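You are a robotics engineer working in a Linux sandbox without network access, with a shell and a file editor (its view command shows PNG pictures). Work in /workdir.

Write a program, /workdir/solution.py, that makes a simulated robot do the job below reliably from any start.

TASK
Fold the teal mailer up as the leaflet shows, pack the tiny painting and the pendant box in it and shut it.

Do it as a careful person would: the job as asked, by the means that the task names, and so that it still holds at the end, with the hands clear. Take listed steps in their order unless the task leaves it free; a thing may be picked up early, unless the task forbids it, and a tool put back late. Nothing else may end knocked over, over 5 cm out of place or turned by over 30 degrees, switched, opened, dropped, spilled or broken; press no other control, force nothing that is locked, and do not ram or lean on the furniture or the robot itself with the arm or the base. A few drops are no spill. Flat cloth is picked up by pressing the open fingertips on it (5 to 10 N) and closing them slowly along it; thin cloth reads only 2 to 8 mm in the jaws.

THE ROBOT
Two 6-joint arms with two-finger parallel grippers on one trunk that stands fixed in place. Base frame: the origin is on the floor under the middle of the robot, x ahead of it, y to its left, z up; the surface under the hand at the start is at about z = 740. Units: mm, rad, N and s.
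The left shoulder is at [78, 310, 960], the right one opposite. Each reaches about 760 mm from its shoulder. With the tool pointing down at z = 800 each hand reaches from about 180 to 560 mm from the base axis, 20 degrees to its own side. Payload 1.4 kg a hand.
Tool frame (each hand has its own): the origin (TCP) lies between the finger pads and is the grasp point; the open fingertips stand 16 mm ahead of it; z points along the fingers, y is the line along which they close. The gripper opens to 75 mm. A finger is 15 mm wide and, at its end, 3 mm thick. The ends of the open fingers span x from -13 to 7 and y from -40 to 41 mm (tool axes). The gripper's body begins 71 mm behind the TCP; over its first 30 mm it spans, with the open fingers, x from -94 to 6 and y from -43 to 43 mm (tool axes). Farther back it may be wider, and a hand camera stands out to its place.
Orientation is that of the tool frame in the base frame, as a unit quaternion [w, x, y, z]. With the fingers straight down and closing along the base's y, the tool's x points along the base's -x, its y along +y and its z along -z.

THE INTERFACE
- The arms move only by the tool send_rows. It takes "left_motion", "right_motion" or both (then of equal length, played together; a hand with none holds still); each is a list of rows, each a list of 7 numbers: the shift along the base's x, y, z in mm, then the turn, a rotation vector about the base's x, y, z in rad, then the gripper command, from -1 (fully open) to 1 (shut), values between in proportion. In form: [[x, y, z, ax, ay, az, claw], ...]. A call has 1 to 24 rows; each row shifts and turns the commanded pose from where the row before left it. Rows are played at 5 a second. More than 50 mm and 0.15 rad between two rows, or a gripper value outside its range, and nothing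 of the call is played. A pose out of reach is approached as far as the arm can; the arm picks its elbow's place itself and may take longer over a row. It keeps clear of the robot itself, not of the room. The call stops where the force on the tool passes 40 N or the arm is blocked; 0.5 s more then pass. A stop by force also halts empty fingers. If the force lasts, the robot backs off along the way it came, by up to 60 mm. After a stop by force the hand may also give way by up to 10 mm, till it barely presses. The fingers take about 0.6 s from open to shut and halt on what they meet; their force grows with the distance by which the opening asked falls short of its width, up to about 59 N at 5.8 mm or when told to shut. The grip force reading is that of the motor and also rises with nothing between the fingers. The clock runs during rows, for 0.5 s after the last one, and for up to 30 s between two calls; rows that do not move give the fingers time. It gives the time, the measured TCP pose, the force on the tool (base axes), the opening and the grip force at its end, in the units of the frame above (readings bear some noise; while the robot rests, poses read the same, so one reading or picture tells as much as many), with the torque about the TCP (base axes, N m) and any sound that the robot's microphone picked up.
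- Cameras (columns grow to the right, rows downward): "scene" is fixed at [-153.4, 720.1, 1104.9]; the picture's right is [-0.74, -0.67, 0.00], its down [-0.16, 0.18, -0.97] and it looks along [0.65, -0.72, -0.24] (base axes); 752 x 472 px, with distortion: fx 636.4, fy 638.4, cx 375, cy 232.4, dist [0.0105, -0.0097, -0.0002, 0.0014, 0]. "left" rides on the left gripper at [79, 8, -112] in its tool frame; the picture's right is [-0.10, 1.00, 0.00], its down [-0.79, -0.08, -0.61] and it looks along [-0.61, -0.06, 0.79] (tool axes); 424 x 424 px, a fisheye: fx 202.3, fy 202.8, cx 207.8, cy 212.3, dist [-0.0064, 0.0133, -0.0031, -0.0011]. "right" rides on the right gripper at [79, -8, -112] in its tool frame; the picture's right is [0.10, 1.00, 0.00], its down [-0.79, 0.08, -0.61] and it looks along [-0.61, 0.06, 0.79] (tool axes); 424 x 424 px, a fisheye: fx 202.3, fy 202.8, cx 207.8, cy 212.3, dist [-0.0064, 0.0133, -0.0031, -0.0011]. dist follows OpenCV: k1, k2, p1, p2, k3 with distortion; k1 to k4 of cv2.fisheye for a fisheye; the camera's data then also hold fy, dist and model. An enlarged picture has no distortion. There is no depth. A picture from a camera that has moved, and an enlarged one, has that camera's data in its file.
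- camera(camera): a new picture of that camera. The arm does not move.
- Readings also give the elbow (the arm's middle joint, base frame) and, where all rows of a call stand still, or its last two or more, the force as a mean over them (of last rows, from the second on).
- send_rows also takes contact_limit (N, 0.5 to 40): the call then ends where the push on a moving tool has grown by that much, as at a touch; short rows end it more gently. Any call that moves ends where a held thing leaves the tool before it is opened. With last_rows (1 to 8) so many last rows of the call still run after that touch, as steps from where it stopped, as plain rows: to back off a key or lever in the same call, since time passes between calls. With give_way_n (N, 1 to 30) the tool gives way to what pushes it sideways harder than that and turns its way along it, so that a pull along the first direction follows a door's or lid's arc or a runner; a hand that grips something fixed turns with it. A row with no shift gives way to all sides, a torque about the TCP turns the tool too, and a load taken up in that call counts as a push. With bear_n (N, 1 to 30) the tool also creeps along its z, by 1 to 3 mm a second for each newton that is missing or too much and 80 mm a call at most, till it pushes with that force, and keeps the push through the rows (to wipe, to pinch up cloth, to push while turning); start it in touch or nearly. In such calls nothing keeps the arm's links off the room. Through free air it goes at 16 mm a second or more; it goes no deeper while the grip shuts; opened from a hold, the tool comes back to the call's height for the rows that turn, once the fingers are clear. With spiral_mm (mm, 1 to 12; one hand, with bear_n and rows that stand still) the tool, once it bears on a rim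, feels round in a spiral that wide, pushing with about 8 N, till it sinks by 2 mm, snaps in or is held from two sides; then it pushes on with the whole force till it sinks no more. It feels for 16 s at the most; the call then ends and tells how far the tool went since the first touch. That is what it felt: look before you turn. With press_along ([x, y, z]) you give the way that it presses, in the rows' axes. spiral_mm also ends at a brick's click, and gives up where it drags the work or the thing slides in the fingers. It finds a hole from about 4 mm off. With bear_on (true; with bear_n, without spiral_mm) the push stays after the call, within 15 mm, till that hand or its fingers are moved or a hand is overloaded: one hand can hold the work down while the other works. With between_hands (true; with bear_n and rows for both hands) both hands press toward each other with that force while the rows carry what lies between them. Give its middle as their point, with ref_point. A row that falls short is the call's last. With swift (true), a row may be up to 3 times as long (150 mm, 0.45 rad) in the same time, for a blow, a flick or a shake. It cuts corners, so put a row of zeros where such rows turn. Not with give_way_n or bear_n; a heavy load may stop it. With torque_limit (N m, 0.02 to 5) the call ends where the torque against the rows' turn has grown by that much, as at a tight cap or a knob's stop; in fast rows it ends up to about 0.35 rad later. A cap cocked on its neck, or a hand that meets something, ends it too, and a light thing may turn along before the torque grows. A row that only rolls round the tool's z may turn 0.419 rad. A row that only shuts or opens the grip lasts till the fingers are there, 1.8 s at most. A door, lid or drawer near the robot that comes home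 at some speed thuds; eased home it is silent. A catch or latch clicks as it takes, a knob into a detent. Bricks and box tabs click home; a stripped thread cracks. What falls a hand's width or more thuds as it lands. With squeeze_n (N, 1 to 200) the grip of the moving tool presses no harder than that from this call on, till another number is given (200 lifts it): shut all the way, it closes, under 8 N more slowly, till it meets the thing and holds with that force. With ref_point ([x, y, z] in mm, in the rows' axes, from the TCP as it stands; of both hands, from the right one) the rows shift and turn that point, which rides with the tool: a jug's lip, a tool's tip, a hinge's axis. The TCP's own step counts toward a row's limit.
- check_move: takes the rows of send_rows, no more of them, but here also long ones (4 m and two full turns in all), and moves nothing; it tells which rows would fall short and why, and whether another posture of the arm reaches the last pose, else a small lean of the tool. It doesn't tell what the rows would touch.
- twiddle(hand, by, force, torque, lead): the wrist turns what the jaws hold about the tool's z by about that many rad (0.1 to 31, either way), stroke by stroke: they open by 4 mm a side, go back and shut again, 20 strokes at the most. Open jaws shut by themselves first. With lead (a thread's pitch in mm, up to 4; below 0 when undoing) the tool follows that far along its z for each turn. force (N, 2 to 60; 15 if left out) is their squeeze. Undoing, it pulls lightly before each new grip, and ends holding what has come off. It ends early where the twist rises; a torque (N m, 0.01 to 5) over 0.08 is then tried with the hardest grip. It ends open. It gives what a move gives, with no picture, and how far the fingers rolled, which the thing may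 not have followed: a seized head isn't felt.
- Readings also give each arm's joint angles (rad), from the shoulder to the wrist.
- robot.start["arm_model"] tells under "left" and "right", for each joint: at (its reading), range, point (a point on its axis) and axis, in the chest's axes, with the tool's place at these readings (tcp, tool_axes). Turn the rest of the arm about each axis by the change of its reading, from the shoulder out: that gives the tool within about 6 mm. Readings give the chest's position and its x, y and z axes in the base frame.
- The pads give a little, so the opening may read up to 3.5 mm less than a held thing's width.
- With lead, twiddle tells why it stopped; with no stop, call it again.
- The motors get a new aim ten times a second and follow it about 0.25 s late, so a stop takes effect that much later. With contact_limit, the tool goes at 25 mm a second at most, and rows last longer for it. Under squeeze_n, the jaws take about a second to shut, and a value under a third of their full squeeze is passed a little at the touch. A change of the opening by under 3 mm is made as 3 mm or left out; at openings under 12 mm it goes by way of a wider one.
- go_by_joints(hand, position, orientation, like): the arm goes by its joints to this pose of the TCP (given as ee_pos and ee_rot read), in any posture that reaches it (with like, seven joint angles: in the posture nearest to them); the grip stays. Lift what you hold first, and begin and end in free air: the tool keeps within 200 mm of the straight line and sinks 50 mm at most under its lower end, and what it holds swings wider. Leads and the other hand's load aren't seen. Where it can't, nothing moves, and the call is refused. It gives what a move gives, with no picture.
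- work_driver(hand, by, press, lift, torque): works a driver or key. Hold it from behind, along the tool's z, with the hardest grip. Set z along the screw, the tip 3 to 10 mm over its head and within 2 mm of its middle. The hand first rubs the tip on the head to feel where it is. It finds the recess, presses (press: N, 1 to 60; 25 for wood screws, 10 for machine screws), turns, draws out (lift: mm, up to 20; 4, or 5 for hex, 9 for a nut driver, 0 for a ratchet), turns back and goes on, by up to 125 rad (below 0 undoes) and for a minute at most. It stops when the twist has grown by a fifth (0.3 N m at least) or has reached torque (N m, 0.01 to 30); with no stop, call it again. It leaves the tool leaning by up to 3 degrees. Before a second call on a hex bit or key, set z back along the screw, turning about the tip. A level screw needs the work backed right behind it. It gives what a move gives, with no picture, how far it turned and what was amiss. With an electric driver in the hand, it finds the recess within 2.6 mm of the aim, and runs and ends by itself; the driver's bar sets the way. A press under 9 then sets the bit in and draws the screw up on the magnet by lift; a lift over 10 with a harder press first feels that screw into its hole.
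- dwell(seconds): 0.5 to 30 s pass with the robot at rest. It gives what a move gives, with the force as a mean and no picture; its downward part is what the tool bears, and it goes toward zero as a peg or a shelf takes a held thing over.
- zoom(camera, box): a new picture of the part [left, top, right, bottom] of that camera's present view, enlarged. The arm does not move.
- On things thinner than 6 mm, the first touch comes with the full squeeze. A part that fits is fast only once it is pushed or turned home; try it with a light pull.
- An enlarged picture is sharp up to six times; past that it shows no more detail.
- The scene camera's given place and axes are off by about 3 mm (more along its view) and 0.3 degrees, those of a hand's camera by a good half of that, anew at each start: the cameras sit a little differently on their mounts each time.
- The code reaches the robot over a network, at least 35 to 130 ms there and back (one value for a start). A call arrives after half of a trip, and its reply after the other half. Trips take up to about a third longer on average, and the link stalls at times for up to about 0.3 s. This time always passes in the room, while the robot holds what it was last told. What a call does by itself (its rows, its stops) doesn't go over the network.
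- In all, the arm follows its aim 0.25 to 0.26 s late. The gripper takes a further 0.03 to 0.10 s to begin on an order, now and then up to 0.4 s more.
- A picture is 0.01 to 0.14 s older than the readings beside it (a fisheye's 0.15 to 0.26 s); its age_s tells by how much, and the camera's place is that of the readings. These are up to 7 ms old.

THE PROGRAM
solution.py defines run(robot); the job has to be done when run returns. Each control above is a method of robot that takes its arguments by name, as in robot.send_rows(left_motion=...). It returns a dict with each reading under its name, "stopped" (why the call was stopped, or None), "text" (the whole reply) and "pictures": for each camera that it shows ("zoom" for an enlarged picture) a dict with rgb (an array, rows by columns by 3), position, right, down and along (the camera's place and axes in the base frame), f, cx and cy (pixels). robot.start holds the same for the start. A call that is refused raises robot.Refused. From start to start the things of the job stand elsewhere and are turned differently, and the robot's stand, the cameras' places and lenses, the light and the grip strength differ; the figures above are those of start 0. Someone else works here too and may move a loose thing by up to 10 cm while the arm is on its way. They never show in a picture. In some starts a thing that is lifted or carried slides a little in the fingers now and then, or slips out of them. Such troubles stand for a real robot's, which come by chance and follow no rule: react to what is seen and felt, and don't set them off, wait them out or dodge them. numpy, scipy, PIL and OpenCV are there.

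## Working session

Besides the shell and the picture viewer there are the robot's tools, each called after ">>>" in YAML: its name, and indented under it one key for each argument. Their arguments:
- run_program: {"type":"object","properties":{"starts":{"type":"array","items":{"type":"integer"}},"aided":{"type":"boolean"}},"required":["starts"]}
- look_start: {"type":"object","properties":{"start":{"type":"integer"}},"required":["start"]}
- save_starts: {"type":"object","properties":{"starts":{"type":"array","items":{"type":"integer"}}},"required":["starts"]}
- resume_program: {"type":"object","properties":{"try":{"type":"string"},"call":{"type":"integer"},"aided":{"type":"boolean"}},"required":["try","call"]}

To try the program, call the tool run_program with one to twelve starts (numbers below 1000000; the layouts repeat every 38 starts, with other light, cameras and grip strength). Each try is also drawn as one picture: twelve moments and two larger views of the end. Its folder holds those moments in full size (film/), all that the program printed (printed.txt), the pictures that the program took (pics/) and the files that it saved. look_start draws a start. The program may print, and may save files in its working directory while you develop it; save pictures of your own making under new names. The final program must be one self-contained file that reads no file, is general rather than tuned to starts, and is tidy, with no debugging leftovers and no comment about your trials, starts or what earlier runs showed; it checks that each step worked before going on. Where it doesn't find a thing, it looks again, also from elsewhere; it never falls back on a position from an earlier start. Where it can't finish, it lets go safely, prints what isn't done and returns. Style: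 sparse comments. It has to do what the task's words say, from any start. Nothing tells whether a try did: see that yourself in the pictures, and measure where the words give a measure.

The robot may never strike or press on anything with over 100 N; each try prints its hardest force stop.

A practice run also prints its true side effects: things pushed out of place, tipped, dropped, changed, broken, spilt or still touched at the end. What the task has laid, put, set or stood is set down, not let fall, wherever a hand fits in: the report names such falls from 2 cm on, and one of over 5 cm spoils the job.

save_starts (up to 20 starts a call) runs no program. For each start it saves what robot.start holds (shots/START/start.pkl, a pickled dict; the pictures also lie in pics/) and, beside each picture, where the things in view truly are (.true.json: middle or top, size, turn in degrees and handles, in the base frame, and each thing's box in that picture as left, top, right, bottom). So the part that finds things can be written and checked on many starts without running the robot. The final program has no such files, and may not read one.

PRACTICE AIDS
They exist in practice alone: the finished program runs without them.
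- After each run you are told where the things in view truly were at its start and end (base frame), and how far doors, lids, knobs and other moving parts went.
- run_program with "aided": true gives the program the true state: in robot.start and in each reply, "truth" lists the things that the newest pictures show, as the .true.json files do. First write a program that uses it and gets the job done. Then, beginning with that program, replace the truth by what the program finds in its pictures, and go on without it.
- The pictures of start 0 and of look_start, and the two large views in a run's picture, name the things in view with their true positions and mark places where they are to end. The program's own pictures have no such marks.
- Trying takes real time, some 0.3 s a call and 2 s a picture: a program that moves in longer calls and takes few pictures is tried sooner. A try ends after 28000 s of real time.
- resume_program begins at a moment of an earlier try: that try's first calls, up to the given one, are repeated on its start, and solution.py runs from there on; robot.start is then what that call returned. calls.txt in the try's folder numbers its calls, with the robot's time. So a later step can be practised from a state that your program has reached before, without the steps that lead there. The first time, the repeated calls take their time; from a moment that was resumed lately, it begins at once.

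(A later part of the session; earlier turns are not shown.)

```bash
cd /workdir; cat dev/steps.py; echo ======; cat solution.py
```

```text
from lab import *
OTHER={'left':'right','right':'left'}
HAND={1:'right',-1:'left'}
def mir(s): return (lambda u,v,z=0: np.array([s*u,v,z],float)),(lambda horn,az=0,tilt=0: pose(horn,az,tilt) if s>0 else pose(180-horn,180-az,tilt))
def hold(L,h,p,R,w=0,F=9,z=110):
    L.swing(h,(p[0],p[1],z),R,w); L.go(h,(p[0],p[1],18),R,w,n=5); L.go(h,(p[0],p[1],5),R,w,F=(0,0,-F),n=4,tag='hold')
def unhold(L,h,z=110):
    p=L.at(h); R=L.B.T@L.b.arm[h].goal()[1]; L.go(h,(p[0],p[1],z),R,L.b.arm[h].w)
def flick(L,h,R,F=6):
    b=L.b; o=OTHER[h]; n=V; e=270.3*V; side=np.sign(R[:,1]@n); w=75; R=rv(np.radians(5)*np.cross(Z,n))@R
    L.swing(h,e+9*n+40*Z,R,w,side=side); L.go(h,e+9*n+12*Z,R,w,side=side,n=3)
    L.go(h,e+8*n,R,w,-.7*Z,side,n=3); L.go(h,e,R,w,-2*n-.5*Z,side,n=3)
    F0=b.arm[o].force
    b.play({h:b.line(h,*L.wp(h,e,R,w,-.7*F*n-.5*Z,side),n=3),o:b.line(o,F=F0+L.B@n*F*.35,n=3)}); L.show(h,'edge'); L.show(o)
    P=[]
    for z in [.3,.6,1,1.5,2,3,4.5,7,10,14,19,25,*range(32,113,8)]:
        v=np.interp(z,[0,12,32,52,72,83,93,102,112],[270.3,269.8,267.3,262.5,255.8,251.8,245.8,239,230]); t=np.radians(z*.18); d=n*np.cos(t)+Z*np.sin(t)
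        P.append(L.wp(h,(0,v,z),R,w,-F*min(1,.7+z/60)*d,side))
    b.play({h:P}); L.show(h,'flick'); L.look('held',(0,150,50))
    p=L.at(h); b.play({h:b.line(h,*L.wp(h,p+8*n+8*Z,R,w,side=side),n=3),o:b.line(o,F=F0,n=3)})
    L.go(h,e+20*n+p[2]*Z,R,w,side=side,n=3); L.look('free',(0,150,50),follow=True)
def both(L,goals,**kw):
    b=L.b; P={h:b.line(h,*L.wp(h,*g),**kw) for h,g in goals.items()}; n=max(map(len,P.values())); kw['n']=n
    b.play({h:b.line(h,*L.wp(h,*g),**kw) for h,g in goals.items()})
def lean_for(h,tips,R,want=0.2):
    for t in range(0,60,4):
        d=np.mean(tips,0)-[60,300*SIDE[h],0]; Q=pose(0,np.degrees(np.arctan2(-d[1],-d[0])),t)@pose(0).T
        if all(ik(h,p-Q@r@[0,0,16],Q@r)[1]>want for p,r in zip(tips,R)): break
    return Q
def drag(L,spots,c,yaw,F=2,sq=3,horn=90):
    b=L.b; c0,y0=L.c[:2].copy(),L.yaw; yaw=y0+(yaw-y0+180)%360-180; n=int(max(np.linalg.norm(c-c0)/10,abs(yaw-y0)/3))+1
    S={h:np.array([*spots[h],0.]) for h in HANDS}; N={h:unit(S[h]-S[OTHER[h]]) for h in HANDS}
    T=[(np.array([*(c0+(c-c0)*t),740]),Rz(y0+(yaw-y0)*t)) for t in np.arange(n+1)/n]
    Q={h:lean_for(h,[o+B@(S[h]+10*N[h])+z*Z for o,B in T for z in(0,70)],[B@pose(horn) for o,B in T for z in(0,70)]) for h in HANDS}
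    def wp(h,i,out,z,F=np.zeros(3)):
        o,B=T[i]; R=Q[h]@B@pose(horn); return o+B@(S[h]+out*N[h])+z*Z-R@[0,0,16],R,0,F
    def go(i,out,z,f,sq,n):
        G={h:wp(h,i,out,z,-f*Z-sq*T[i][1]@N[h]) for h in HANDS}; n=max(len(b.line(h,*G[h],n=n)) for h in HANDS); b.play({h:b.line(h,*G[h],n=n) for h in HANDS})
    b.play({h:b.arcline(h,*wp(h,0,16,60)[:3]) for h in HANDS}); go(0,16,12,0,0,3); go(0,15,0,F/2,0,3); go(0,3,0,F,sq,4)
    b.play({h:[wp(h,i,3,0,-F*Z-sq*T[i][1]@N[h]+F*unit(wp(h,i,3,0)[0]-wp(h,i-1,3,0)[0])) for i in range(1,n+1)] for h in HANDS})
    L.place(c,yaw); L.show('left','dragged'); L.show('right','dragged')
    go(n,16,5,0,0,2); go(n,16,60,0,0,2)
    L.peek('left','dragged',True)
V=np.array([0,1.,0]); U=np.array([1.,0,0])
def path(L,h,pts,R,w=0,side=0,step=12,tag=''):
    b=L.b; P=[]; st=None
    for i,p in enumerate(pts):
        P+=b.line(h,*L.wp(h,p,R[i] if isinstance(R,list) else R,w[i] if isinstance(w,list) else w,side=side),step=step,start=st); st=P[-1]
    ok=b.play({h:P}); L.show(h,tag); return ok
def about(n,r,a,off,u=0,hinge=54):
    """point at radius r on a wall bent by a (outward direction n), off outside it"""
    d=n*np.cos(np.radians(a))+Z*np.sin(np.radians(a)); m=n*np.sin(np.radians(a))-Z*np.cos(np.radians(a))
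    return hinge*n+1.5*Z+r*d+off*m+u*U
def back_wall(L,s):
    """s=+1: lid to the robot's right (yaw 180)"""
    h,o=HAND[s],HAND[-s]; b=L.b; X,O=mir(s)
    hold(L,o,X(0,-20),O(180,-85,55),F=10,z=60)
    flick(L,h,O(180))
    R=O(180,90,55); R2=O(180,90,68)
    L.go(h,X(0,295,25),R,0); L.go(h,X(0,290,7),R,0,n=3); L.go(h,X(0,255,7),R,0,n=3)
    path(L,h,[X(0,245,35),X(0,225,80),X(0,195,118),X(0,165,105)],[R,R2,R2,R2],step=20); L.look('lid up',(0,100,50))
    path(L,h,[X(0,128,42),about(V,74,24,4)],R2,step=20); L.look('in',(0,100,50))
    A=np.arange(28,147,6); Rs=[O(180,90,np.interp(a,[30,140],[68,15])) for a in A]
    P=[about(V,np.interp(a,[28,60],[74,52]),a,4) for a in A]
    path(L,h,P[:6],Rs[:6],step=20); L.look('58'); path(L,h,P[6:12],Rs[6:12],step=20); L.look('94')
    path(L,h,P[12:],Rs[12:],tag='over'); L.look('over')
    L.go(h,about(V,52,146,4),Rs[-1],0,F=(0,-3,-4),n=4); L.look('pressed'); b.take(L.robot.dwell(seconds=15))
    path(L,h,P[:3:-3]+[X(0,140,35),X(0,230,50)],Rs[:3:-3]+[R,R],step=25); L.look('back done',(0,60,80),follow=True)
def turned(c,axis,deg,p,R):
    Q=rv(np.radians(deg)*np.asarray(axis,float)); return c+Q@(p-c),Q@R
def front_wall(L,s):
    h,o=HAND[s],HAND[-s]; b=L.b; X,O=mir(s)
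    unhold(L,o,60); Ro=O(180,-90,55); L.go(o,X(-30,-150,40),Ro,0)
    p=box.spot(L.A,'tuck',0,270.3-28); R=O(180,0,35)
    L.go(h,X(40,200,240),O(180,40,40),60); L.go(h,p+X(40,0,60),R,60); L.go(h,p,R,60,n=4); L.go(h,p,R,0,n=3,squeeze_n=25,tag='pinch')
    G=[turned(54*V,U,-a,p,R) for a in np.arange(0,25,3)]
    path(L,h,[g[0] for g in G],[g[1] for g in G],tag='tilt'); L.look('tilted')
    L.go(o,X(-30,-135,6),Ro,0,n=3); L.go(o,X(-30,-101,3),Ro,0,n=4)
    path(L,h,[g[0] for g in G[:2:-1]],[g[1] for g in G[:2:-1]]); p,R=G[3]
    L.go(h,p,R,60,n=3); L.go(h,p+X(40,0,60),R,60); L.go(h,X(190,40,240),O(180,0,35),0); L.look('let go')
    L.go(h,X(170,10,130),O(180,-5,35),0)
    hold(L,h,X(5,12),O(180,-5,35),z=70,F=16); L.look('held')
    A=np.arange(8,143,4); N=lambda a:about(-V,47,a,0)-about(-V,47,a,1); F0=b.arm[h].force; g=b.arm[h].goal()
    P=[about(-V,47,a,4,-25*s) for a in A]; F=[N(a)*np.interp(a,[8,25,125,140],[1.5,3,2.5,5]) for a in A]
    for sl in(slice(0,14),slice(14,24),slice(24,None)):
        b.play({o:[L.wp(o,p,Ro,0,f) for p,f in zip(P[sl],F[sl])],h:[(*g,0,F0-L.B@V*f[1]*.5) for f in F[sl]]}); L.show(o,'over'); L.show(h); L.look('over')
    b.take(L.robot.dwell(seconds=15))
    b.play({o:[L.wp(o,p,Ro,0) for p in P[:10:-4]+[X(-25,-110,60)]],h:[(*g,0,F0)]}); L.go(o,X(0,-230,120),O(180,-90,30),0); unhold(L,h,100); L.look('front done',follow=True)
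def grip_front(L,h,u,R):
    p=box.spot(L.A,'front',u,-54-32)
    L.go(h,p+45*Z,R,40); L.go(h,p,R,40,n=4); L.go(h,p,R,0,n=3,squeeze_n=45,tag='grip'); return p
def turn(L,s,c):
    h=HAND[s]; b=L.b; X,O=mir(s); R=O(180,0,40); p=grip_front(L,h,35*s,R)
    c0,y0=L.c[:2].copy(),L.yaw; dy=(-90-y0+180)%360-180; P=[]
    for t in np.arange(1,25)/24: L.place(c0+(c-c0)*t,y0+dy*t); P.append(L.wp(h,p+3*Z,R))
    b.play({h:P}); L.look('turned')
def upright(L,s,F=6):
    """hand s grips the front wall and holds it upright"""
    X,O=mir(s); L.go(HAND[s],X(35,-54,33),O(180,0,40),0,F=(0,0,-F),n=3,tag='upright'); L.look('upright',follow=True)
def ears(L,s):
    h=HAND[s]; b=L.b; X,O=mir(s)
    for sv,az in((1,(5,-40)),(-1,(-45,-15))):
        A=np.arange(-15,150,8); hinge=X(85,sv*(54 if sv<0 else 58),20); Rs=[O(z+90,z,55) for z in np.interp(A,[0,135],az)]
        P=[hinge+34*X(np.cos(a),-sv*np.sin(a))+6*X(np.sin(a),sv*np.cos(a)) for a in np.radians(A)]
        L.go(h,P[0]+X(70,0,45),Rs[0],0); L.go(h,P[0],Rs[0],0,n=3)
        path(L,h,P,Rs,tag='ear'); L.look('ear'); b.take(L.robot.dwell(seconds=10))
        path(L,h,P[:8:-3]+[P[8]+X(60,0,30)],Rs[:8:-3]+[Rs[8]]); L.look('ear done',follow=True)
def lean2(s,out,front): return pose(0,90-90*s,out)@pose(0).T@pose(90,-90,front)
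def side_up(L,s,v0=-15):
    h,o=HAND[s],HAND[-s]; b=L.b; X,O=mir(s); g=b.arm[o].goal(); F0=b.arm[o].force
    R=lean2(s,50,10); L.go(h,X(245,v0,70),R,0); L.go(h,X(240,v0,14),R,0,n=3)
    b.move(o,g[0]+45*Z,F=np.zeros(3),n=4); L.look('lifted')
    L.go(h,X(190,v0,16),R,0,n=3)
    A=np.arange(20,93,6); P=[about(s*U,102,a,5,hinge=88.3)+v0*V for a in A]; Rs=[lean2(s,np.interp(a,[20,90],[50,40]),np.interp(a,[20,70],[10,35])) for a in A]
    b.play({o:b.line(o,g[0],F=F0,n=4),h:b.line(h,*L.wp(h,P[0],Rs[0]),n=4)}); L.look('side 20')
    path(L,h,P[:7],Rs[:7],tag='56'); L.look('side 56'); path(L,h,P[7:],Rs[7:],tag='92'); L.look('side 92')
def side_roll(L,s,v0=-10):
    h,o=HAND[s],HAND[-s]; b=L.b; X,O=mir(s)
    def at(r,z,al,w,F=(0,0)):
        R=lean2(s,al,35); return L.wp(h,X(r,v0,z),R,w,X(F[0],0,F[1]),side=np.sign(R[:,1]@X(-1,0)))
    B=np.radians(np.arange(0,91,7.5))
    P=[at(85-40*np.sin(a)+4*np.cos(a),60+40*np.cos(a)+4*np.sin(a),40-19*a/1.57,min(52,a*80),(-2*np.cos(a),-2*np.sin(a))) for a in B]
    b.play({h:P[:7]}); L.show(h,'45'); L.look('roll 45'); b.play({h:P[7:]}); L.show(h,'90'); L.look('roll 90')
def straddle(L,s,r,z,al,w,F=(0,0),v0=-10):
    X,O=mir(s); R=lean2(s,al,35); return L.wp(HAND[s],X(r,v0,z),R,w,X(F[0],0,F[1]),side=np.sign(R[:,1]@X(-1,0)))
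def through(L,s,keys,step=8,tag='',**kw):
    h=HAND[s]; P=[]; st=None
    for k in keys:
        g=straddle(L,s,*k); P+=L.b.line(h,*g,step=step,start=st); st=P[-1]
    L.b.play({h:P},**kw); L.show(h,tag); L.look(tag)
def side_back(L,s):
    L.b.take(L.robot.dwell(seconds=4)); through(L,s,[(65,100,30,52),(150,125,40,52)],20,'back off')
def side_down(L,s):
    L.look('',follow=True)
    through(L,s,[(165,125,40,52),(165,88,40,52)],25,'ready')
    through(L,s,[(120,92,40,52),(85,90,35,52),(60,78,30,52,(0,-.5)),(45,64,21,52,(0,-1))],tag='90')
    through(L,s,[(47,55,17,50,(0,-1))],3,'100'); through(L,s,[(48,46,13,49,(0,-1))],3,'110'); through(L,s,[(52,20,0,42,(0,-1))],5,'down')
def release(L,h,d):
    p=L.at(h); R=L.B.T@L.b.arm[h].goal()[1]; L.go(h,p,R,30,n=3); L.go(h,p+d,R,30)
def brace(L,s):
    h=HAND[s]; b=L.b; X,O=mir(s); R=O(180,0,62)
    L.go(h,X(170,50,100),R,75); L.go(h,X(150,50,66),R,75); L.go(h,X(84,50,63),R,75,n=5,tag='in'); L.look('in')
    L.go(h,X(81,16,62),R,75,F=(0,-1.5,0),n=6,tag='upright'); L.look('upright')
    L.go(h,X(81,16,52),R,75,F=(0,-1.5,-8),n=4,tag='braced'); L.look('braced'); L.peek(h)
def latch(L,s,v0=-10):
    h=HAND[s]; b=L.b; X,O=mir(s); R=lean2(s,0,35)
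    L.go(h,X(83,v0,20),R,14,n=4); L.look('14'); L.go(h,X(85,v0,20),R,0,n=3,squeeze_n=30,tag='pinch'); L.look('pinched'); L.peek(h)
    L.go(h,X(80,v0,20),R,30,n=3,tag='open'); L.look('open')
def take_front(L,s):
    X,O=mir(s); L.look('free',follow=True); L.go(HAND[s],X(100,-70,130),O(180,0,40),40); L.A={'front':81}|L.A; grip_front(L,HAND[s],35*s,O(180,0,40)); upright(L,s)
def leave_front(L,s):
    X,O=mir(s); release(L,HAND[s],X(40,0,70)); L.go(HAND[s],X(200,-60,130),O(180,0,40),0)
def root(L,s):
    through(L,s,[(50,22,0,44),(50,50,10,44),(62,62,25,34),(73,64,35,22)],6,'root')
    through(L,s,[(73,56,35,22,(0,-6))],2,'press'); L.b.take(L.robot.dwell(seconds=6)); L.look('pressed')
    through(L,s,[(62,50,20,32,(0,-1)),(56,36,8,38,(0,-1)),(60,20,0,34,(0,-1))],5,'down')
def soft_leave(L,s):
    h=HAND[s]; o=HAND[-s]; X,O=mir(s); b=L.b
    b.move(o,F=L.B@[0,-1,-4],n=3); L.show(o); p,R=b.arm[h].pose(); b.move(h,p,F=np.zeros(3),n=3); L.show(h); L.look('relaxed')
    b.move(h,w=20,n=4); L.look('opened'); b.move(h,p+60*Z,w=20); L.go(h,X(200,-70,150),O(180,0,40),0); L.look('left')
def latch2(L,s,v0=-10):
    h=HAND[s]; b=L.b; X,O=mir(s); R=lean2(s,0,35)
    L.go(h,X(81,v0,20),R,18,n=3); L.look('18'); R=lean2(s,6,35)
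    L.go(h,X(79,v0,10),R,22,n=3,tag='low'); L.look('low')
    L.go(h,X(85,v0,10),R,0,n=8,squeeze_n=7,tag='light'); L.look('light'); log(b.r[h+'_grasp_force'])
    L.go(h,X(85,v0,10),R,0,n=4,squeeze_n=14,tag='14'); L.look('14 N'); log(b.r[h+'_grasp_force'])
    L.go(h,X(85,v0,10),R,0,n=4,squeeze_n=22,tag='22'); L.look('22 N'); log(b.r[h+'_grasp_force'])
    L.go(h,X(85,v0,9),R,0,F=(0,0,-12),n=5,tag='drag'); L.look('drag')
    L.go(h,X(85,v0,8),R,0,F=(0,0,-22),n=5,tag='drag'); L.look('drag')
    L.go(h,X(85,v0,8),R,0,n=4); L.go(h,X(80,v0,14),R,30,n=4,tag='open'); L.look('open')
def latch3(L,s,v0=-10):
    h=HAND[s]; o=HAND[-s]; b=L.b; X,O=mir(s); R=lean2(s,0,35)
    L.go(h,X(81,v0,20),R,18,n=3); L.look('18'); R=lean2(s,6,35)
    L.go(h,X(79,v0,10),R,22,n=3,tag='low'); L.look('low')
    L.go(h,X(82,v0,12),lean2(s,0,35),36,n=3); L.go(h,X(82,v0-20,90),lean2(s,0,35),36,n=3); L.look('one away',follow=True)
    L.go(o,X(-82,16,66),mir(-s)[1](180,0,62),75,n=3); L.go(o,X(-82,46,66),mir(-s)[1](180,0,62),75,n=3); L.go(o,X(-190,46,100),mir(-s)[1](180,0,62),75,n=3); L.look('both away',follow=True)
    R=pose(90,-90,25); L.go(h,X(84,-5,85),R,0,n=3); L.go(h,X(84,-5,66),R,0,n=3); L.peek(h)
    for f in(4,9,14): L.go(h,X(84,-5,61),R,0,F=(0,0,-f),n=3,tag='press'); L.look('press %d'%f)
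    L.go(h,X(84,-5,90),R,0,n=4); L.look('up',follow=True)
    L.go(h,X(84,-10,90),R,30,n=3); L.go(h,X(84,-10,10),lean2(s,-3,30),30,n=3); L.go(h,X(85,-10,10),lean2(s,-3,30),0,n=6,squeeze_n=15,tag='pinch'); L.look('pinch')
    L.go(h,X(84,-10,12),lean2(s,-3,30),30,n=3); L.go(h,X(84,-20,100),lean2(s,0,30),30,n=3); L.look('end',follow=True)
def close_up(L,h,P,half=35):
    p,R=L.b.arm[h].pose(); L.truth(hand_zoom(L.b,h,R.T@(L.W(P)-p),half),'close')
def seat(L,s):
    h=HAND[s]; o=HAND[-s]; b=L.b; X,O=mir(s); Xo,Oo=mir(-s); R=lean2(s,-3,28); Ro=Oo(180,15,55)
    L.go(o,Xo(190,120,110),Ro,0); L.go(o,Xo(55,85,80),Ro,0)
    L.go(h,X(84,2,90),R,26,n=3); L.go(h,X(84,2,8),R,26,n=3); L.go(h,X(84,2,4),R,26,F=(0,0,-6),n=3,tag='hold'); L.look('hold')
    for v in(68,62,57): L.go(o,Xo(55,v,80),Ro,0,n=3,tag='push'); L.look('push')
    L.go(h,X(85,2,8),R,26,n=3); L.look('lifted'); L.go(h,X(85,2,8),R,0,n=6,squeeze_n=4,tag='pinch'); L.look('pinch'); log(b.r['text'][-200:])
    L.go(h,X(85,2,4),R,0,F=(0,0,-6),n=4,tag='drag'); L.look('drag')
    L.go(h,X(85,2,6),R,26,n=6,tag='open'); L.look('open')
    L.go(o,Xo(55,90,80),Ro,0,n=3); L.look('free')
def brace2(L,s):
    h=HAND[s]; b=L.b; X,O=mir(s); R=O(180,0,62)
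    L.go(h,X(170,0,110),R,75); L.go(h,X(78,2,76),R,75,n=3); L.go(h,X(78,2,62),R,75,F=(0,0,-5),n=4,tag='on'); L.look('on')
    L.go(h,X(78,0,57),R,56,F=(0,0,-6),n=6,tag='56'); L.look('56')
    L.go(h,X(78,0,53),R,36,F=(0,0,-7),n=6,tag='36'); L.look('36',follow=True)
def latch4(L,s,v0=-10):
    h=HAND[s]; b=L.b; X,O=mir(s); R=lean2(s,-2,35)
    through(L,s,[(55,6,-2,42,(0,-2))],4,'floor'); through(L,s,[(62,6,-2,30,(0,-1))],3,'closing',squeeze_n=40)
    L.go(h,X(85,v0,6),R,0,F=(0,0,-1),n=8,tag='pinch'); L.look('pinch')
    L.go(h,X(85,v0,6),R,0,n=4,squeeze_n=4,tag='light'); L.look('light')
    L.go(h,X(85,v0,8),R,24,n=4,tag='open'); L.look('open')
    L.go(h,X(85,v0-20,90),R,24,n=4); L.look('out')
def press_strip(L,s):
    h=HAND[s]; b=L.b; X,O=mir(s); L.look('',follow=True)
    R=pose(90,-90,25); L.go(h,X(84,-5,85),R,0,n=3); L.go(h,X(84,-5,66),R,0,n=3)
    for f in(3,10,18): L.go(h,X(84,-5,62),R,0,F=(0,0,-f),n=3,tag='press'); L.look('press %d'%f)
    L.go(h,X(84,-5,90),R,0,n=4); L.look('up',follow=True)
def unbrace(L,s):
    h=HAND[s]; X,O=mir(s); R=O(180,0,62); L.go(h,X(78,0,54),R,36,n=3); L.go(h,X(80,-3,72),R,36,n=3); L.go(h,X(150,-20,120),O(180,0,45),36); L.look('unbraced',follow=True)
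def inspect(L,s):
    h,o=HAND[s],HAND[-s]; X,O=mir(s); Oo=mir(-s)[1]; L.go(h,X(200,-60,140),O(180,0,30),30)
    L.go(o,X(-150,-40,150),Oo(180,0,30),75); L.go(o,X(-10,-30,120),Oo(180,0,10),75); L.go(o,X(20,-28,75),Oo(180,0,10),75); close_up(L,o,X(80,-28,4),30)
def press2(L,s):
    h=HAND[s]; b=L.b; X,O=mir(s); R=O(180,-15,55)
    L.go(h,X(95,-20,100),R,0); L.go(h,X(73,-5,72),R,0,n=3)
    for f in(5,12): L.go(h,X(73,-5,61),R,0,F=(0,0,-f),n=4,tag='press'); L.look('press %d'%f)
    L.go(h,X(73,-5,64),R,0,n=3); L.go(h,X(90,-20,100),R,0,n=3); L.look('up',follow=True)
def hold_wall(L,s):
    h=HAND[s]; X,O=mir(s); R=lean2(s,0,35); p=X(85,-8,25)
    L.go(h,X(85,-30,95),R,34); L.go(h,X(85,-8,50),R,34,n=3); L.go(h,p,R,34,n=3); L.go(h,p,R,0,n=4,squeeze_n=30,tag='hold'); L.go(h,p,R,0,F=(0,0,-6),n=3); L.look('held',follow=True); return p,R
def side_up2(L,s,p,Ro,v0=-15):
    h,o=HAND[s],HAND[-s]; b=L.b; X,O=mir(s)
    R=lean2(s,50,10); L.go(h,X(245,v0,70),R,0); L.go(h,X(240,v0,14),R,0,n=3)
    G=[turned(X(-90,0,0),-s*V,a,p,Ro) for a in(0,3,6,9,12)]
    b.play({o:[L.wp(o,*g,0,(0,0,-2)) for g in G]}); L.look('lifted')
    L.go(h,X(190,v0,16),R,0,n=3)
    A=np.arange(20,93,6); P=[about(s*U,102,a,5,hinge=88.3)+v0*V for a in A]; Rs=[lean2(s,np.interp(a,[20,90],[50,40]),np.interp(a,[20,70],[10,35])) for a in A]
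    b.play({o:[L.wp(o,*g,0,(0,0,-6)) for g in G[::-1]],h:b.line(h,*L.wp(h,P[0],Rs[0]),n=5)}); L.look('side 20',follow=True)
    path(L,h,P,Rs,tag='92'); L.look('side 92')
def side_rest(L,s):
    through(L,s,[(47,55,17,50,(0,-1))],3,'100'); through(L,s,[(48,46,13,49,(0,-1))],3,'110'); through(L,s,[(52,20,0,42,(0,-1))],5,'down')
def let_wall(L,s):
    h=HAND[s]; b=L.b; X,O=mir(s); p,R=b.arm[h].pose(); b.move(h,p,n=3); b.move(h,w=30,n=4); L.go(h,X(85,-30,95),lean2(s,0,35),30); L.go(h,X(170,-60,130),O(180,0,40),30); L.look('let go',follow=True)
def on_lid(l,lam,off=0,u=0):
    """point l along the lid (leaning in by lam), off outside it"""
    a=np.radians(lam); return np.array([u,54-l*np.sin(a)+off*np.cos(a),60.5+l*np.cos(a)+off*np.sin(a)])
def lid_back(L,s,to=-38):
    h=HAND[s]; b=L.b; X,O=mir(s); R=pose(90,-90,58)
    L.go(h,X(120,-60,150),pose(90,-90,40),0); L.go(h,X(25,5,140),R,0)
    path(L,h,[on_lid(82,a,-3,20*s) for a in np.arange(15,to-1,-6)],R,tag='lid back'); L.look('lid back'); b.take(L.robot.dwell(seconds=5))
    L.go(h,X(25,5,140),R,0); L.go(h,X(200,-40,150),lean2(s,30,20),0); L.look('lid free',follow=True)
def roll(L,s,v0=-10):
    h=HAND[s]; b=L.b; B=np.radians(np.arange(0,91,7.5))
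    P=[straddle(L,s,85-38*np.sin(a)+4*np.cos(a),60+38*np.cos(a)+4*np.sin(a),40-19*a/1.57,min(66,a*100),(-1.5*np.cos(a),-1.5*np.sin(a))) for a in B]
    b.play({h:P}); L.show(h,'90'); L.look('roll 90')
    through(L,s,[(47,60,19,52,(0,-1))],3,'95')
def frame(z,horn):
    z=unit(z); x=-unit(horn); return np.stack([x,np.cross(z,x),z],1)
def tuck_pose(s,lam,tau,k=0,r=20,u=56):
    a=np.radians(lam+tau); t=np.array([0,-np.sin(a),np.cos(a)]); k=np.radians(k)
    return on_lid(104.5,lam)+r*t+s*u*U,frame(-s*U*np.cos(k)-t*np.sin(k),t*np.cos(k)-s*U*np.sin(k))
def wing_pose(s,lam,phi,k=25,d=26,l=66):
    a,f,k=np.radians([lam,phi,k]); e=np.array([0,-np.sin(a),np.cos(a)]); m=np.array([0,-np.cos(a),-np.sin(a)]); t=s*U*np.cos(f)+m*np.sin(f)
    return on_lid(l,lam,u=77*s)+d*t,frame(-e*np.cos(k)-t*np.sin(k),e*np.sin(k)-t*np.cos(k))
def tip_pose(s,lam,th,k=20,r=24,u=35):
    a=np.radians(th); t=np.array([0,-np.sin(a),np.cos(a)]); k=np.radians(k)
    return on_lid(104.5,lam)+r*t+s*u*U,frame(-t*np.cos(k)-s*U*np.sin(k),-s*U*np.cos(k)+t*np.sin(k))
def grip(g,out=0,w=0,F=(0,0,0)): return g[0]-out*g[1][:,2],g[1],w,F
def wing(s,lam,phi,**kw): return grip(wing_pose(s,lam,phi,50,24,58),**kw)
def rows(L,P,tag='',**kw):
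    L.b.play({h:[L.wp(h,*g) for g in G] for h,G in P.items()},**kw)
    for h in P: L.show(h,tag)
def wings(L):
    b=L.b; D=(0,0,-2)
    both(L,{HAND[s]:(mir(s)[0](185,-10,150),mir(s)[1](180,0,50),40) for s in(1,-1)})
    both(L,{HAND[s]:wing(s,0,0,out=65,w=40) for s in(1,-1)}); both(L,{HAND[s]:wing(s,0,0,w=40) for s in(1,-1)},n=4)
    both(L,{HAND[s]:wing(s,0,0) for s in(1,-1)},n=1); L.look('pinched')
    f0={1:0,-1:0}
    for f1 in({1:20,-1:105},{1:105,-1:45},{1:58,-1:58}):
        rows(L,{HAND[s]:[wing(s,0,f,F=D) for f in np.linspace(f0[s],f1[s],16 if max(f1.values())>60 else 8)] for s in(1,-1)},'wings'); L.look('wings'); f0=f1
        if max(f1.values())>60: b.take(L.robot.dwell(seconds=6))
def tuck(L,s):
    b=L.b; h,o=HAND[s],HAND[-s]
    L.go(h,*wing(s,0,58,w=30),n=3); L.go(h,*wing(s,0,58,w=30,out=70))
    L.go(o,*wing(-s,15,58),n=3); L.look('one wing')
    L.go(h,*grip(tip_pose(s,15,15),65,40)); L.go(h,*grip(tip_pose(s,15,15),0,40),n=4); L.go(h,*grip(tip_pose(s,15,15)),n=3); L.look('tuck held')
    T=[(15-37*t,15+65*t) for t in np.linspace(0,1,16)]
    rows(L,{h:[grip(tip_pose(s,*t)) for t in T],o:[wing(-s,t[0],58) for t in T]},'tuck'); L.look('tuck'); b.take(L.robot.dwell(seconds=8))
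    T=[(-22+34*t,80-8*t) for t in np.linspace(0,1,8)]
    rows(L,{h:[grip(tip_pose(s,*t)) for t in T],o:[wing(-s,t[0],58) for t in T]},'tuck back')
    L.go(h,*grip(tip_pose(s,*T[-1]),0,30),n=3); L.go(h,*grip(tip_pose(s,*T[-1]),55,30),n=3); L.go(h,mir(s)[0](170,-30,190),mir(s)[1](150,-20,55),30); L.look('tuck free')
    rows(L,{o:[wing(-s,a,58,F=(0,0,-3)) for a in(16,20,24,27)]},'lid'); L.look('lid'); b.take(L.robot.dwell(seconds=4))
    L.go(o,*wing(-s,15,58),n=3); L.go(o,*wing(-s,15,58,w=30),n=3); L.go(o,*wing(-s,15,58,w=30,out=70)); L.look('free',follow=True)
def fork(s,u,v,z,w,F=(0,0),al=56,az=-15):
    """u of the lower fingertip, v and z of the upper one"""
    X,O=mir(s); a=O(90,az,al)[:,2]; y=unit(np.cross(a,V)); R=frame(a,V-a*(a@V)); sd=np.sign(-R[2,1]); d=sd*w*R[:,1]; return X(u,v+d[1],z+d[2]),R,w,X(F[0],0,F[1]),sd
def wings_in(L):
    b=L.b; lam=L.A.get('lid',0)+L.A.get('back',90)-90; c=on_lid(104.5,lam)
    def at(s,a,u=75,F=(-2,-2)): c=on_lid(104.5,a); return fork(s,u,c[1]-np.interp(a,[10,50],[14,-3]),c[2]+np.interp(a,[3,20],[8,3]),np.interp(a,[20,52],[75,55]),F)
    both(L,{HAND[s]:fork(s,150,c[1]-14,c[2]+30,75) for s in(1,-1)}); both(L,{HAND[s]:fork(s,104,c[1]-14,c[2]+28,75) for s in(1,-1)},step=12); L.look('above')
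    rows(L,{HAND[s]:[at(s,a,104,(0,-2)) for a in np.linspace(lam,18,7)] for s in(1,-1)},'on'); L.look('on')
    rows(L,{HAND[s]:[at(s,18,u,(-2*(104-u)/29,-2)) for u in np.linspace(100,75,7)] for s in(1,-1)},'in'); L.look('in')
    for A in([21,24,27],[30,33,36,39],[42,45,48,51]):
        rows(L,{HAND[s]:[at(s,a) for a in A] for s in(1,-1)},'lid %d'%A[-1]); L.look('lid %d'%A[-1])
def on_tuck(lam,tau,r,off,u):
    a=np.radians(lam+tau); return on_lid(104.5,lam,u=u)+r*np.array([0,-np.sin(a),np.cos(a)])+off*np.array([0,np.cos(a),np.sin(a)])*np.array([1,1,1])
def vee(s,lam,tau,r,be,F=(0,0),up=0,wide=0,g=22):
    be,g,a=np.radians([be,g,lam]); y=np.array([0,np.cos(be),np.sin(be)]); z0=np.cross(y,U); n=np.array([0,np.cos(a),np.sin(a)])
    f=on_tuck(lam,tau,r,2,8*s); w=(on_lid(0,lam,2)-f)@n/(y@n)
    return f+w/2*y-(2+up)*z0,frame(z0*np.cos(g)-s*U*np.sin(g),-s*U*np.cos(g)-z0*np.sin(g)),min(75,w+wide),(0,*F)
def tuck_in(L,s):
    b=L.b; h,o=HAND[s],HAND[-s]; X,O=mir(s); Xo,Oo=mir(-s)
    b.play({HAND[k]:b.line(HAND[k],b.arm[HAND[k]].goal()[0]+L.B@(k*22*U)-4*Z,F=-1.5*Z,n=4) for k in(1,-1)}); L.look('wings free',follow=True); lam=L.A['lid']
    p,R=b.arm[h].goal(); b.move(h,p+12*Z+L.B@(s*55*U),n=3); L.go(h,X(110,-15,175),vee(s,44,62,32,0)[1],70)
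    L.go(h,*vee(s,44,62,32,0,up=40,wide=10)); L.look('above'); L.go(h,*vee(s,45,62,32,0,(0,-1.5)),n=4,tag='vee'); L.look('vee')
    p,R=b.arm[o].goal(); b.move(o,p+10*Z+L.B@(-s*60*U),n=3); L.look('one hand',follow=True); Ro=Oo(90,-10,55)
    L.go(o,Xo(125,-10,85),Ro,0); L.go(o,Xo(83,-10,72),Ro,0,n=3); L.go(o,Xo(83,-10,64),Ro,0,F=(0,0,-8),n=4,tag='on wall'); L.look('on wall',follow=True)
    def step(T,tag):
        rows(L,{h:[vee(s,a,t,np.interp(a,[58,68],[36,28]),np.interp(a,[48,68],[0,22]),(np.interp(t,[62,110],[0,1.5]),-np.interp(t,[62,110],[1.5,4]))) for a,t in T]},tag); L.look(tag)
    step(zip(np.linspace(45,47,7),np.linspace(62,90,7)),'90'); step(zip(np.linspace(47,50,6),np.linspace(95,118,6)),'118')
    step([(a,118) for a in np.linspace(52,60,5)],'60'); step([(a,116) for a in(62,64,66,68,70)],'70')
    L.go(h,*vee(s,70,116,28,22,wide=30),n=3); L.go(h,*vee(s,70,116,28,22,up=45,wide=30),n=3); L.look('let go')
    L.go(o,Xo(83,-10,66),Ro,0,n=3); L.go(o,Xo(150,-10,100),Ro,0); L.look('free',follow=True); R=O(180,-20,35)
    L.go(h,on_lid(85,65,25),R,0); rows(L,{h:[(on_lid(85,a,3),R,0,(0,0,-np.interp(a,[70,90],[2,8]))) for a in np.arange(66,93,3)]},'shut'); L.look('shut'); b.take(L.robot.dwell(seconds=15))
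    L.go(h,X(30,-30,120),R,0,n=4); L.look('free'); b.take(L.robot.dwell(seconds=15)); L.look('later')
======
import sys; sys.path.insert(0,'/workdir/dev')
from steps import *; import harness
def main(robot):
    L=start5(robot); b=L.b
    drag(L,{'left':(-134.7,78),'right':(134.7,78)},np.array([385,20]),-145)
    drag(L,{'left':(0,-102.5),'right':(0,270.3)},np.array([395,70]),180,horn=180)
    back_wall(L,1); L.A={'back':81,'lid':12}|L.A
    front_wall(L,1); L.A={'front':81}|L.A
    turn(L,1,np.array([410,0])); upright(L,1); ears(L,-1)
    release(L,'right',np.array([60,0,70])); L.go('right',(200,-60,120),pose(180,0,40),0); L.look('free',follow=True); L.A={'front':81}|L.A
    X,O=mir(-1); L.go('left',X(100,-60,110),O(180,0,40),40); grip_front(L,'left',-35,O(180,0,40)); upright(L,-1); ears(L,1)
    side_up(L,1); side_roll(L,1); side_back(L,1); leave_front(L,-1); L.look('free',follow=True); brace2(L,-1); side_down(L,1); latch4(L,1); press_strip(L,1); unbrace(L,-1); press2(L,1)
    p,R=hold_wall(L,1); q=L.W(p),L.B@R; lid_back(L,-1); side_up2(L,-1,L.B.T@(q[0]-L.c),L.B.T@q[1]); roll(L,-1)
    if L.A.get('outerL',90)<85 and L.b.seen.get('truth'): return
    side_rest(L,-1); latch4(L,-1); let_wall(L,1); press2(L,-1)
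    wings(L); tuck(L,1); wings_in(L); tuck_in(L,1)
run=harness.wrap(main)
```

```bash
cd /workdir; cat tab.py; cat fit0.py; cat mont.py; cat lg.sh res.sh last.sh; ls runs/063_start5 | head -20; ls runs/063_start5/pics | tail -5; ls runs/056_start5/pics | wc -l; ls shots/0 shots/0/pics
```

```text
import json,pickle,numpy as np
def truth(s):
    T={}
    for c in ['scene','left','right']:
        for t in json.load(open(f'shots/{s}/pics/000_{c}.true.json'))['things']:
            T[t['name']]=t
    return T
if __name__=='__main__':
  names=set()
  for s in range(38):
    T=truth(s); names|=set(T)
    d=pickle.load(open(f'shots/{s}/start.pkl','rb'))
    f=lambda n:(T[n]['centre'],T[n]['size'],T[n]['yaw']) if n in T else None
    print(s,f('teal mailer'),f('tiny painting'),f('pendant box'),d['pictures']['scene']['position'])
  print(sorted(names))
from tab import *
# hinge layout in the blank's own frame, averaged over starts
import collections
acc=collections.defaultdict(list)
for s in range(38):
    T=truth(s); m=T['teal mailer']; c=np.array(m['centre'][:2]); a=np.radians(m['yaw'])
    R=np.array([[np.cos(a),np.sin(a)],[-np.sin(a),np.cos(a)]])
    for n,t in T.items():
        if 'pivot' in t:
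            acc[n].append(np.r_[R@(np.array(t['centre'][:2])-c),R@(np.array(t['pivot'][:2])-c),R@(np.array(t.get('handles',[t['centre']])[0][:2])-c),R@np.array(t['axis'][:2]),t['shut_open']])
np.set_printoptions(precision=1,suppress=True,linewidth=150)
for n in sorted(acc): print(n.ljust(32),len(acc[n]),np.mean(acc[n],0))
import sys
from PIL import Image,ImageDraw
def mont(files,out,cols=2,scale=1.0):
    ims=[Image.open(f).convert('RGB') for f in files]
    ims=[i.resize((int(i.width*scale),int(i.height*scale)),Image.LANCZOS) for i in ims]
    w=max(i.width for i in ims);h=max(i.height for i in ims)
    W=Image.new('RGB',(w*cols,h*((len(ims)+cols-1)//cols)))
    for k,(i,f) in enumerate(zip(ims,files)):
        d=ImageDraw.Draw(i); d.rectangle((0,0,170,13),fill='black'); d.text((2,1),'/'.join(f.split('/')[-3::2]),fill='yellow')
        W.paste(i,(w*(k%cols),h*(k//cols)))
    W.save(out)
if __name__=='__main__':
    mont(sys.argv[4:],sys.argv[1],int(sys.argv[2]),float(sys.argv[3]))
#!/bin/bash
./last.sh $1 | tail -${2:-45} | sed 's/bear[LR]=[0-9]* //g; s/fear[LR]=[0-9]* //g; s/inner[LR]=[0-9]* //g; s/outer[LR]=[0-9]* //g; s/top[LR]=[0-9]* *//g; s/front=[0-9]* //g; s/\.0,/,/g' | cut -c1-150
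#!/bin/bash
echo "{\"try\":\"$1\",\"call\":$2}" > /workdir/dev/resume.json
#!/bin/bash
# last.sh [first call]: log of the newest run, without plain moves
d=$(ls -dt /workdir/runs/* | head -1); echo $d; cat $d/printed.txt | tail -12
awk -v n=${1:-0} '$1>=n || $1 !~ /^[0-9]+$/' $d/log.txt | grep -v '^[0-9]*  [lr] \[' | cut -c1-170
calls.txt
film
film.png
log.txt
pics
printed.txt
rec.pkl
snaps.pkl
solution.py
407_zoom.png
411_zoom.json
411_zoom.png
413_zoom.json
413_zoom.png
32
shots/0:
pics
start.pkl

shots/0/pics:
000_left.json
000_left.png
000_left.true.json
000_right.json
000_right.png
000_right.true.json
000_scene.json
000_scene.png
000_scene.true.json
```

```bash
cd /workdir; python3 mont.py /tmp/m.png 4 0.62 shots/{2,7,11,22}/pics/000_scene.png; python3 mont.py /tmp/m2.png 4 0.9 shots/{2,7}/pics/000_{left,right}.png; python3 -c "
from PIL import Image
a=Image.open('/tmp/m.png');b=Image.open('/tmp/m2.png');c=Image.new('RGB',(max(a.width,b.width),a.height+b.height));c.paste(a,(0,0));c.paste(b,(0,a.height));c.save('/tmp/m.png');print(c.size)"
```

```text
(1864, 673)
```

View /tmp/m.png

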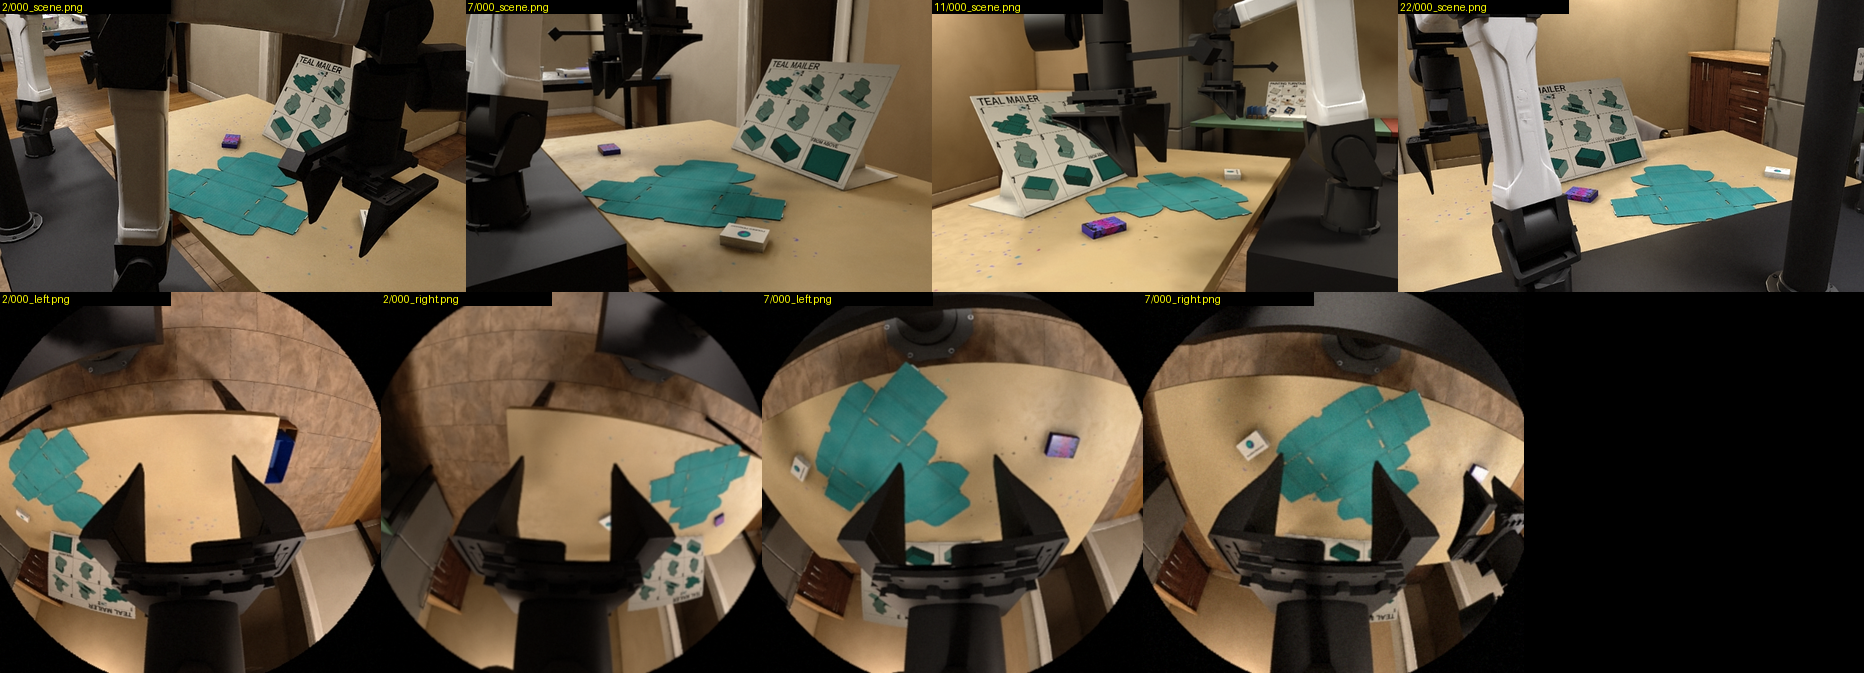

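```bash
cd /workdir; ls runs/056_start5/pics runs/063_start5/pics | tr '\n' ' '; python3 mont.py /tmp/m3.png 3 0.7 $(ls runs/056_start5/pics/*.png | sed -n '2p;10p;20p') $(ls runs/063_start5/pics/*.png | sed -n '1p;6p;12p')
```

```text
runs/056_start5/pics: 279_zoom.json 279_zoom.png 281_zoom.json 281_zoom.png 283_zoom.json 283_zoom.png 285_zoom.json 285_zoom.png 287_zoom.json 287_zoom.png 290_zoom.json 290_zoom.png 292_zoom.json 292_zoom.png 295_zoom.json 295_zoom.png 297_zoom.json 297_zoom.png 299_zoom.json 299_zoom.png 301_zoom.json 301_zoom.png 303_zoom.json 303_zoom.png 308_zoom.json 308_zoom.png 313_zoom.json 313_zoom.png 315_zoom.json 315_zoom.png 318_zoom.json 318_zoom.png  runs/063_start5/pics: 377_zoom.json 377_zoom.png 381_zoom.json 381_zoom.png 383_zoom.json 383_zoom.png 385_zoom.json 385_zoom.png 389_zoom.json 389_zoom.png 391_zoom.json 391_zoom.png 394_zoom.json 394_zoom.png 396_zoom.json 396_zoom.png 398_zoom.json 398_zoom.png 401_zoom.json 401_zoom.png 404_zoom.json 404_zoom.png 407_zoom.json 407_zoom.png 411_zoom.json 411_zoom.png 413_zoom.json 413_zoom.png 
```

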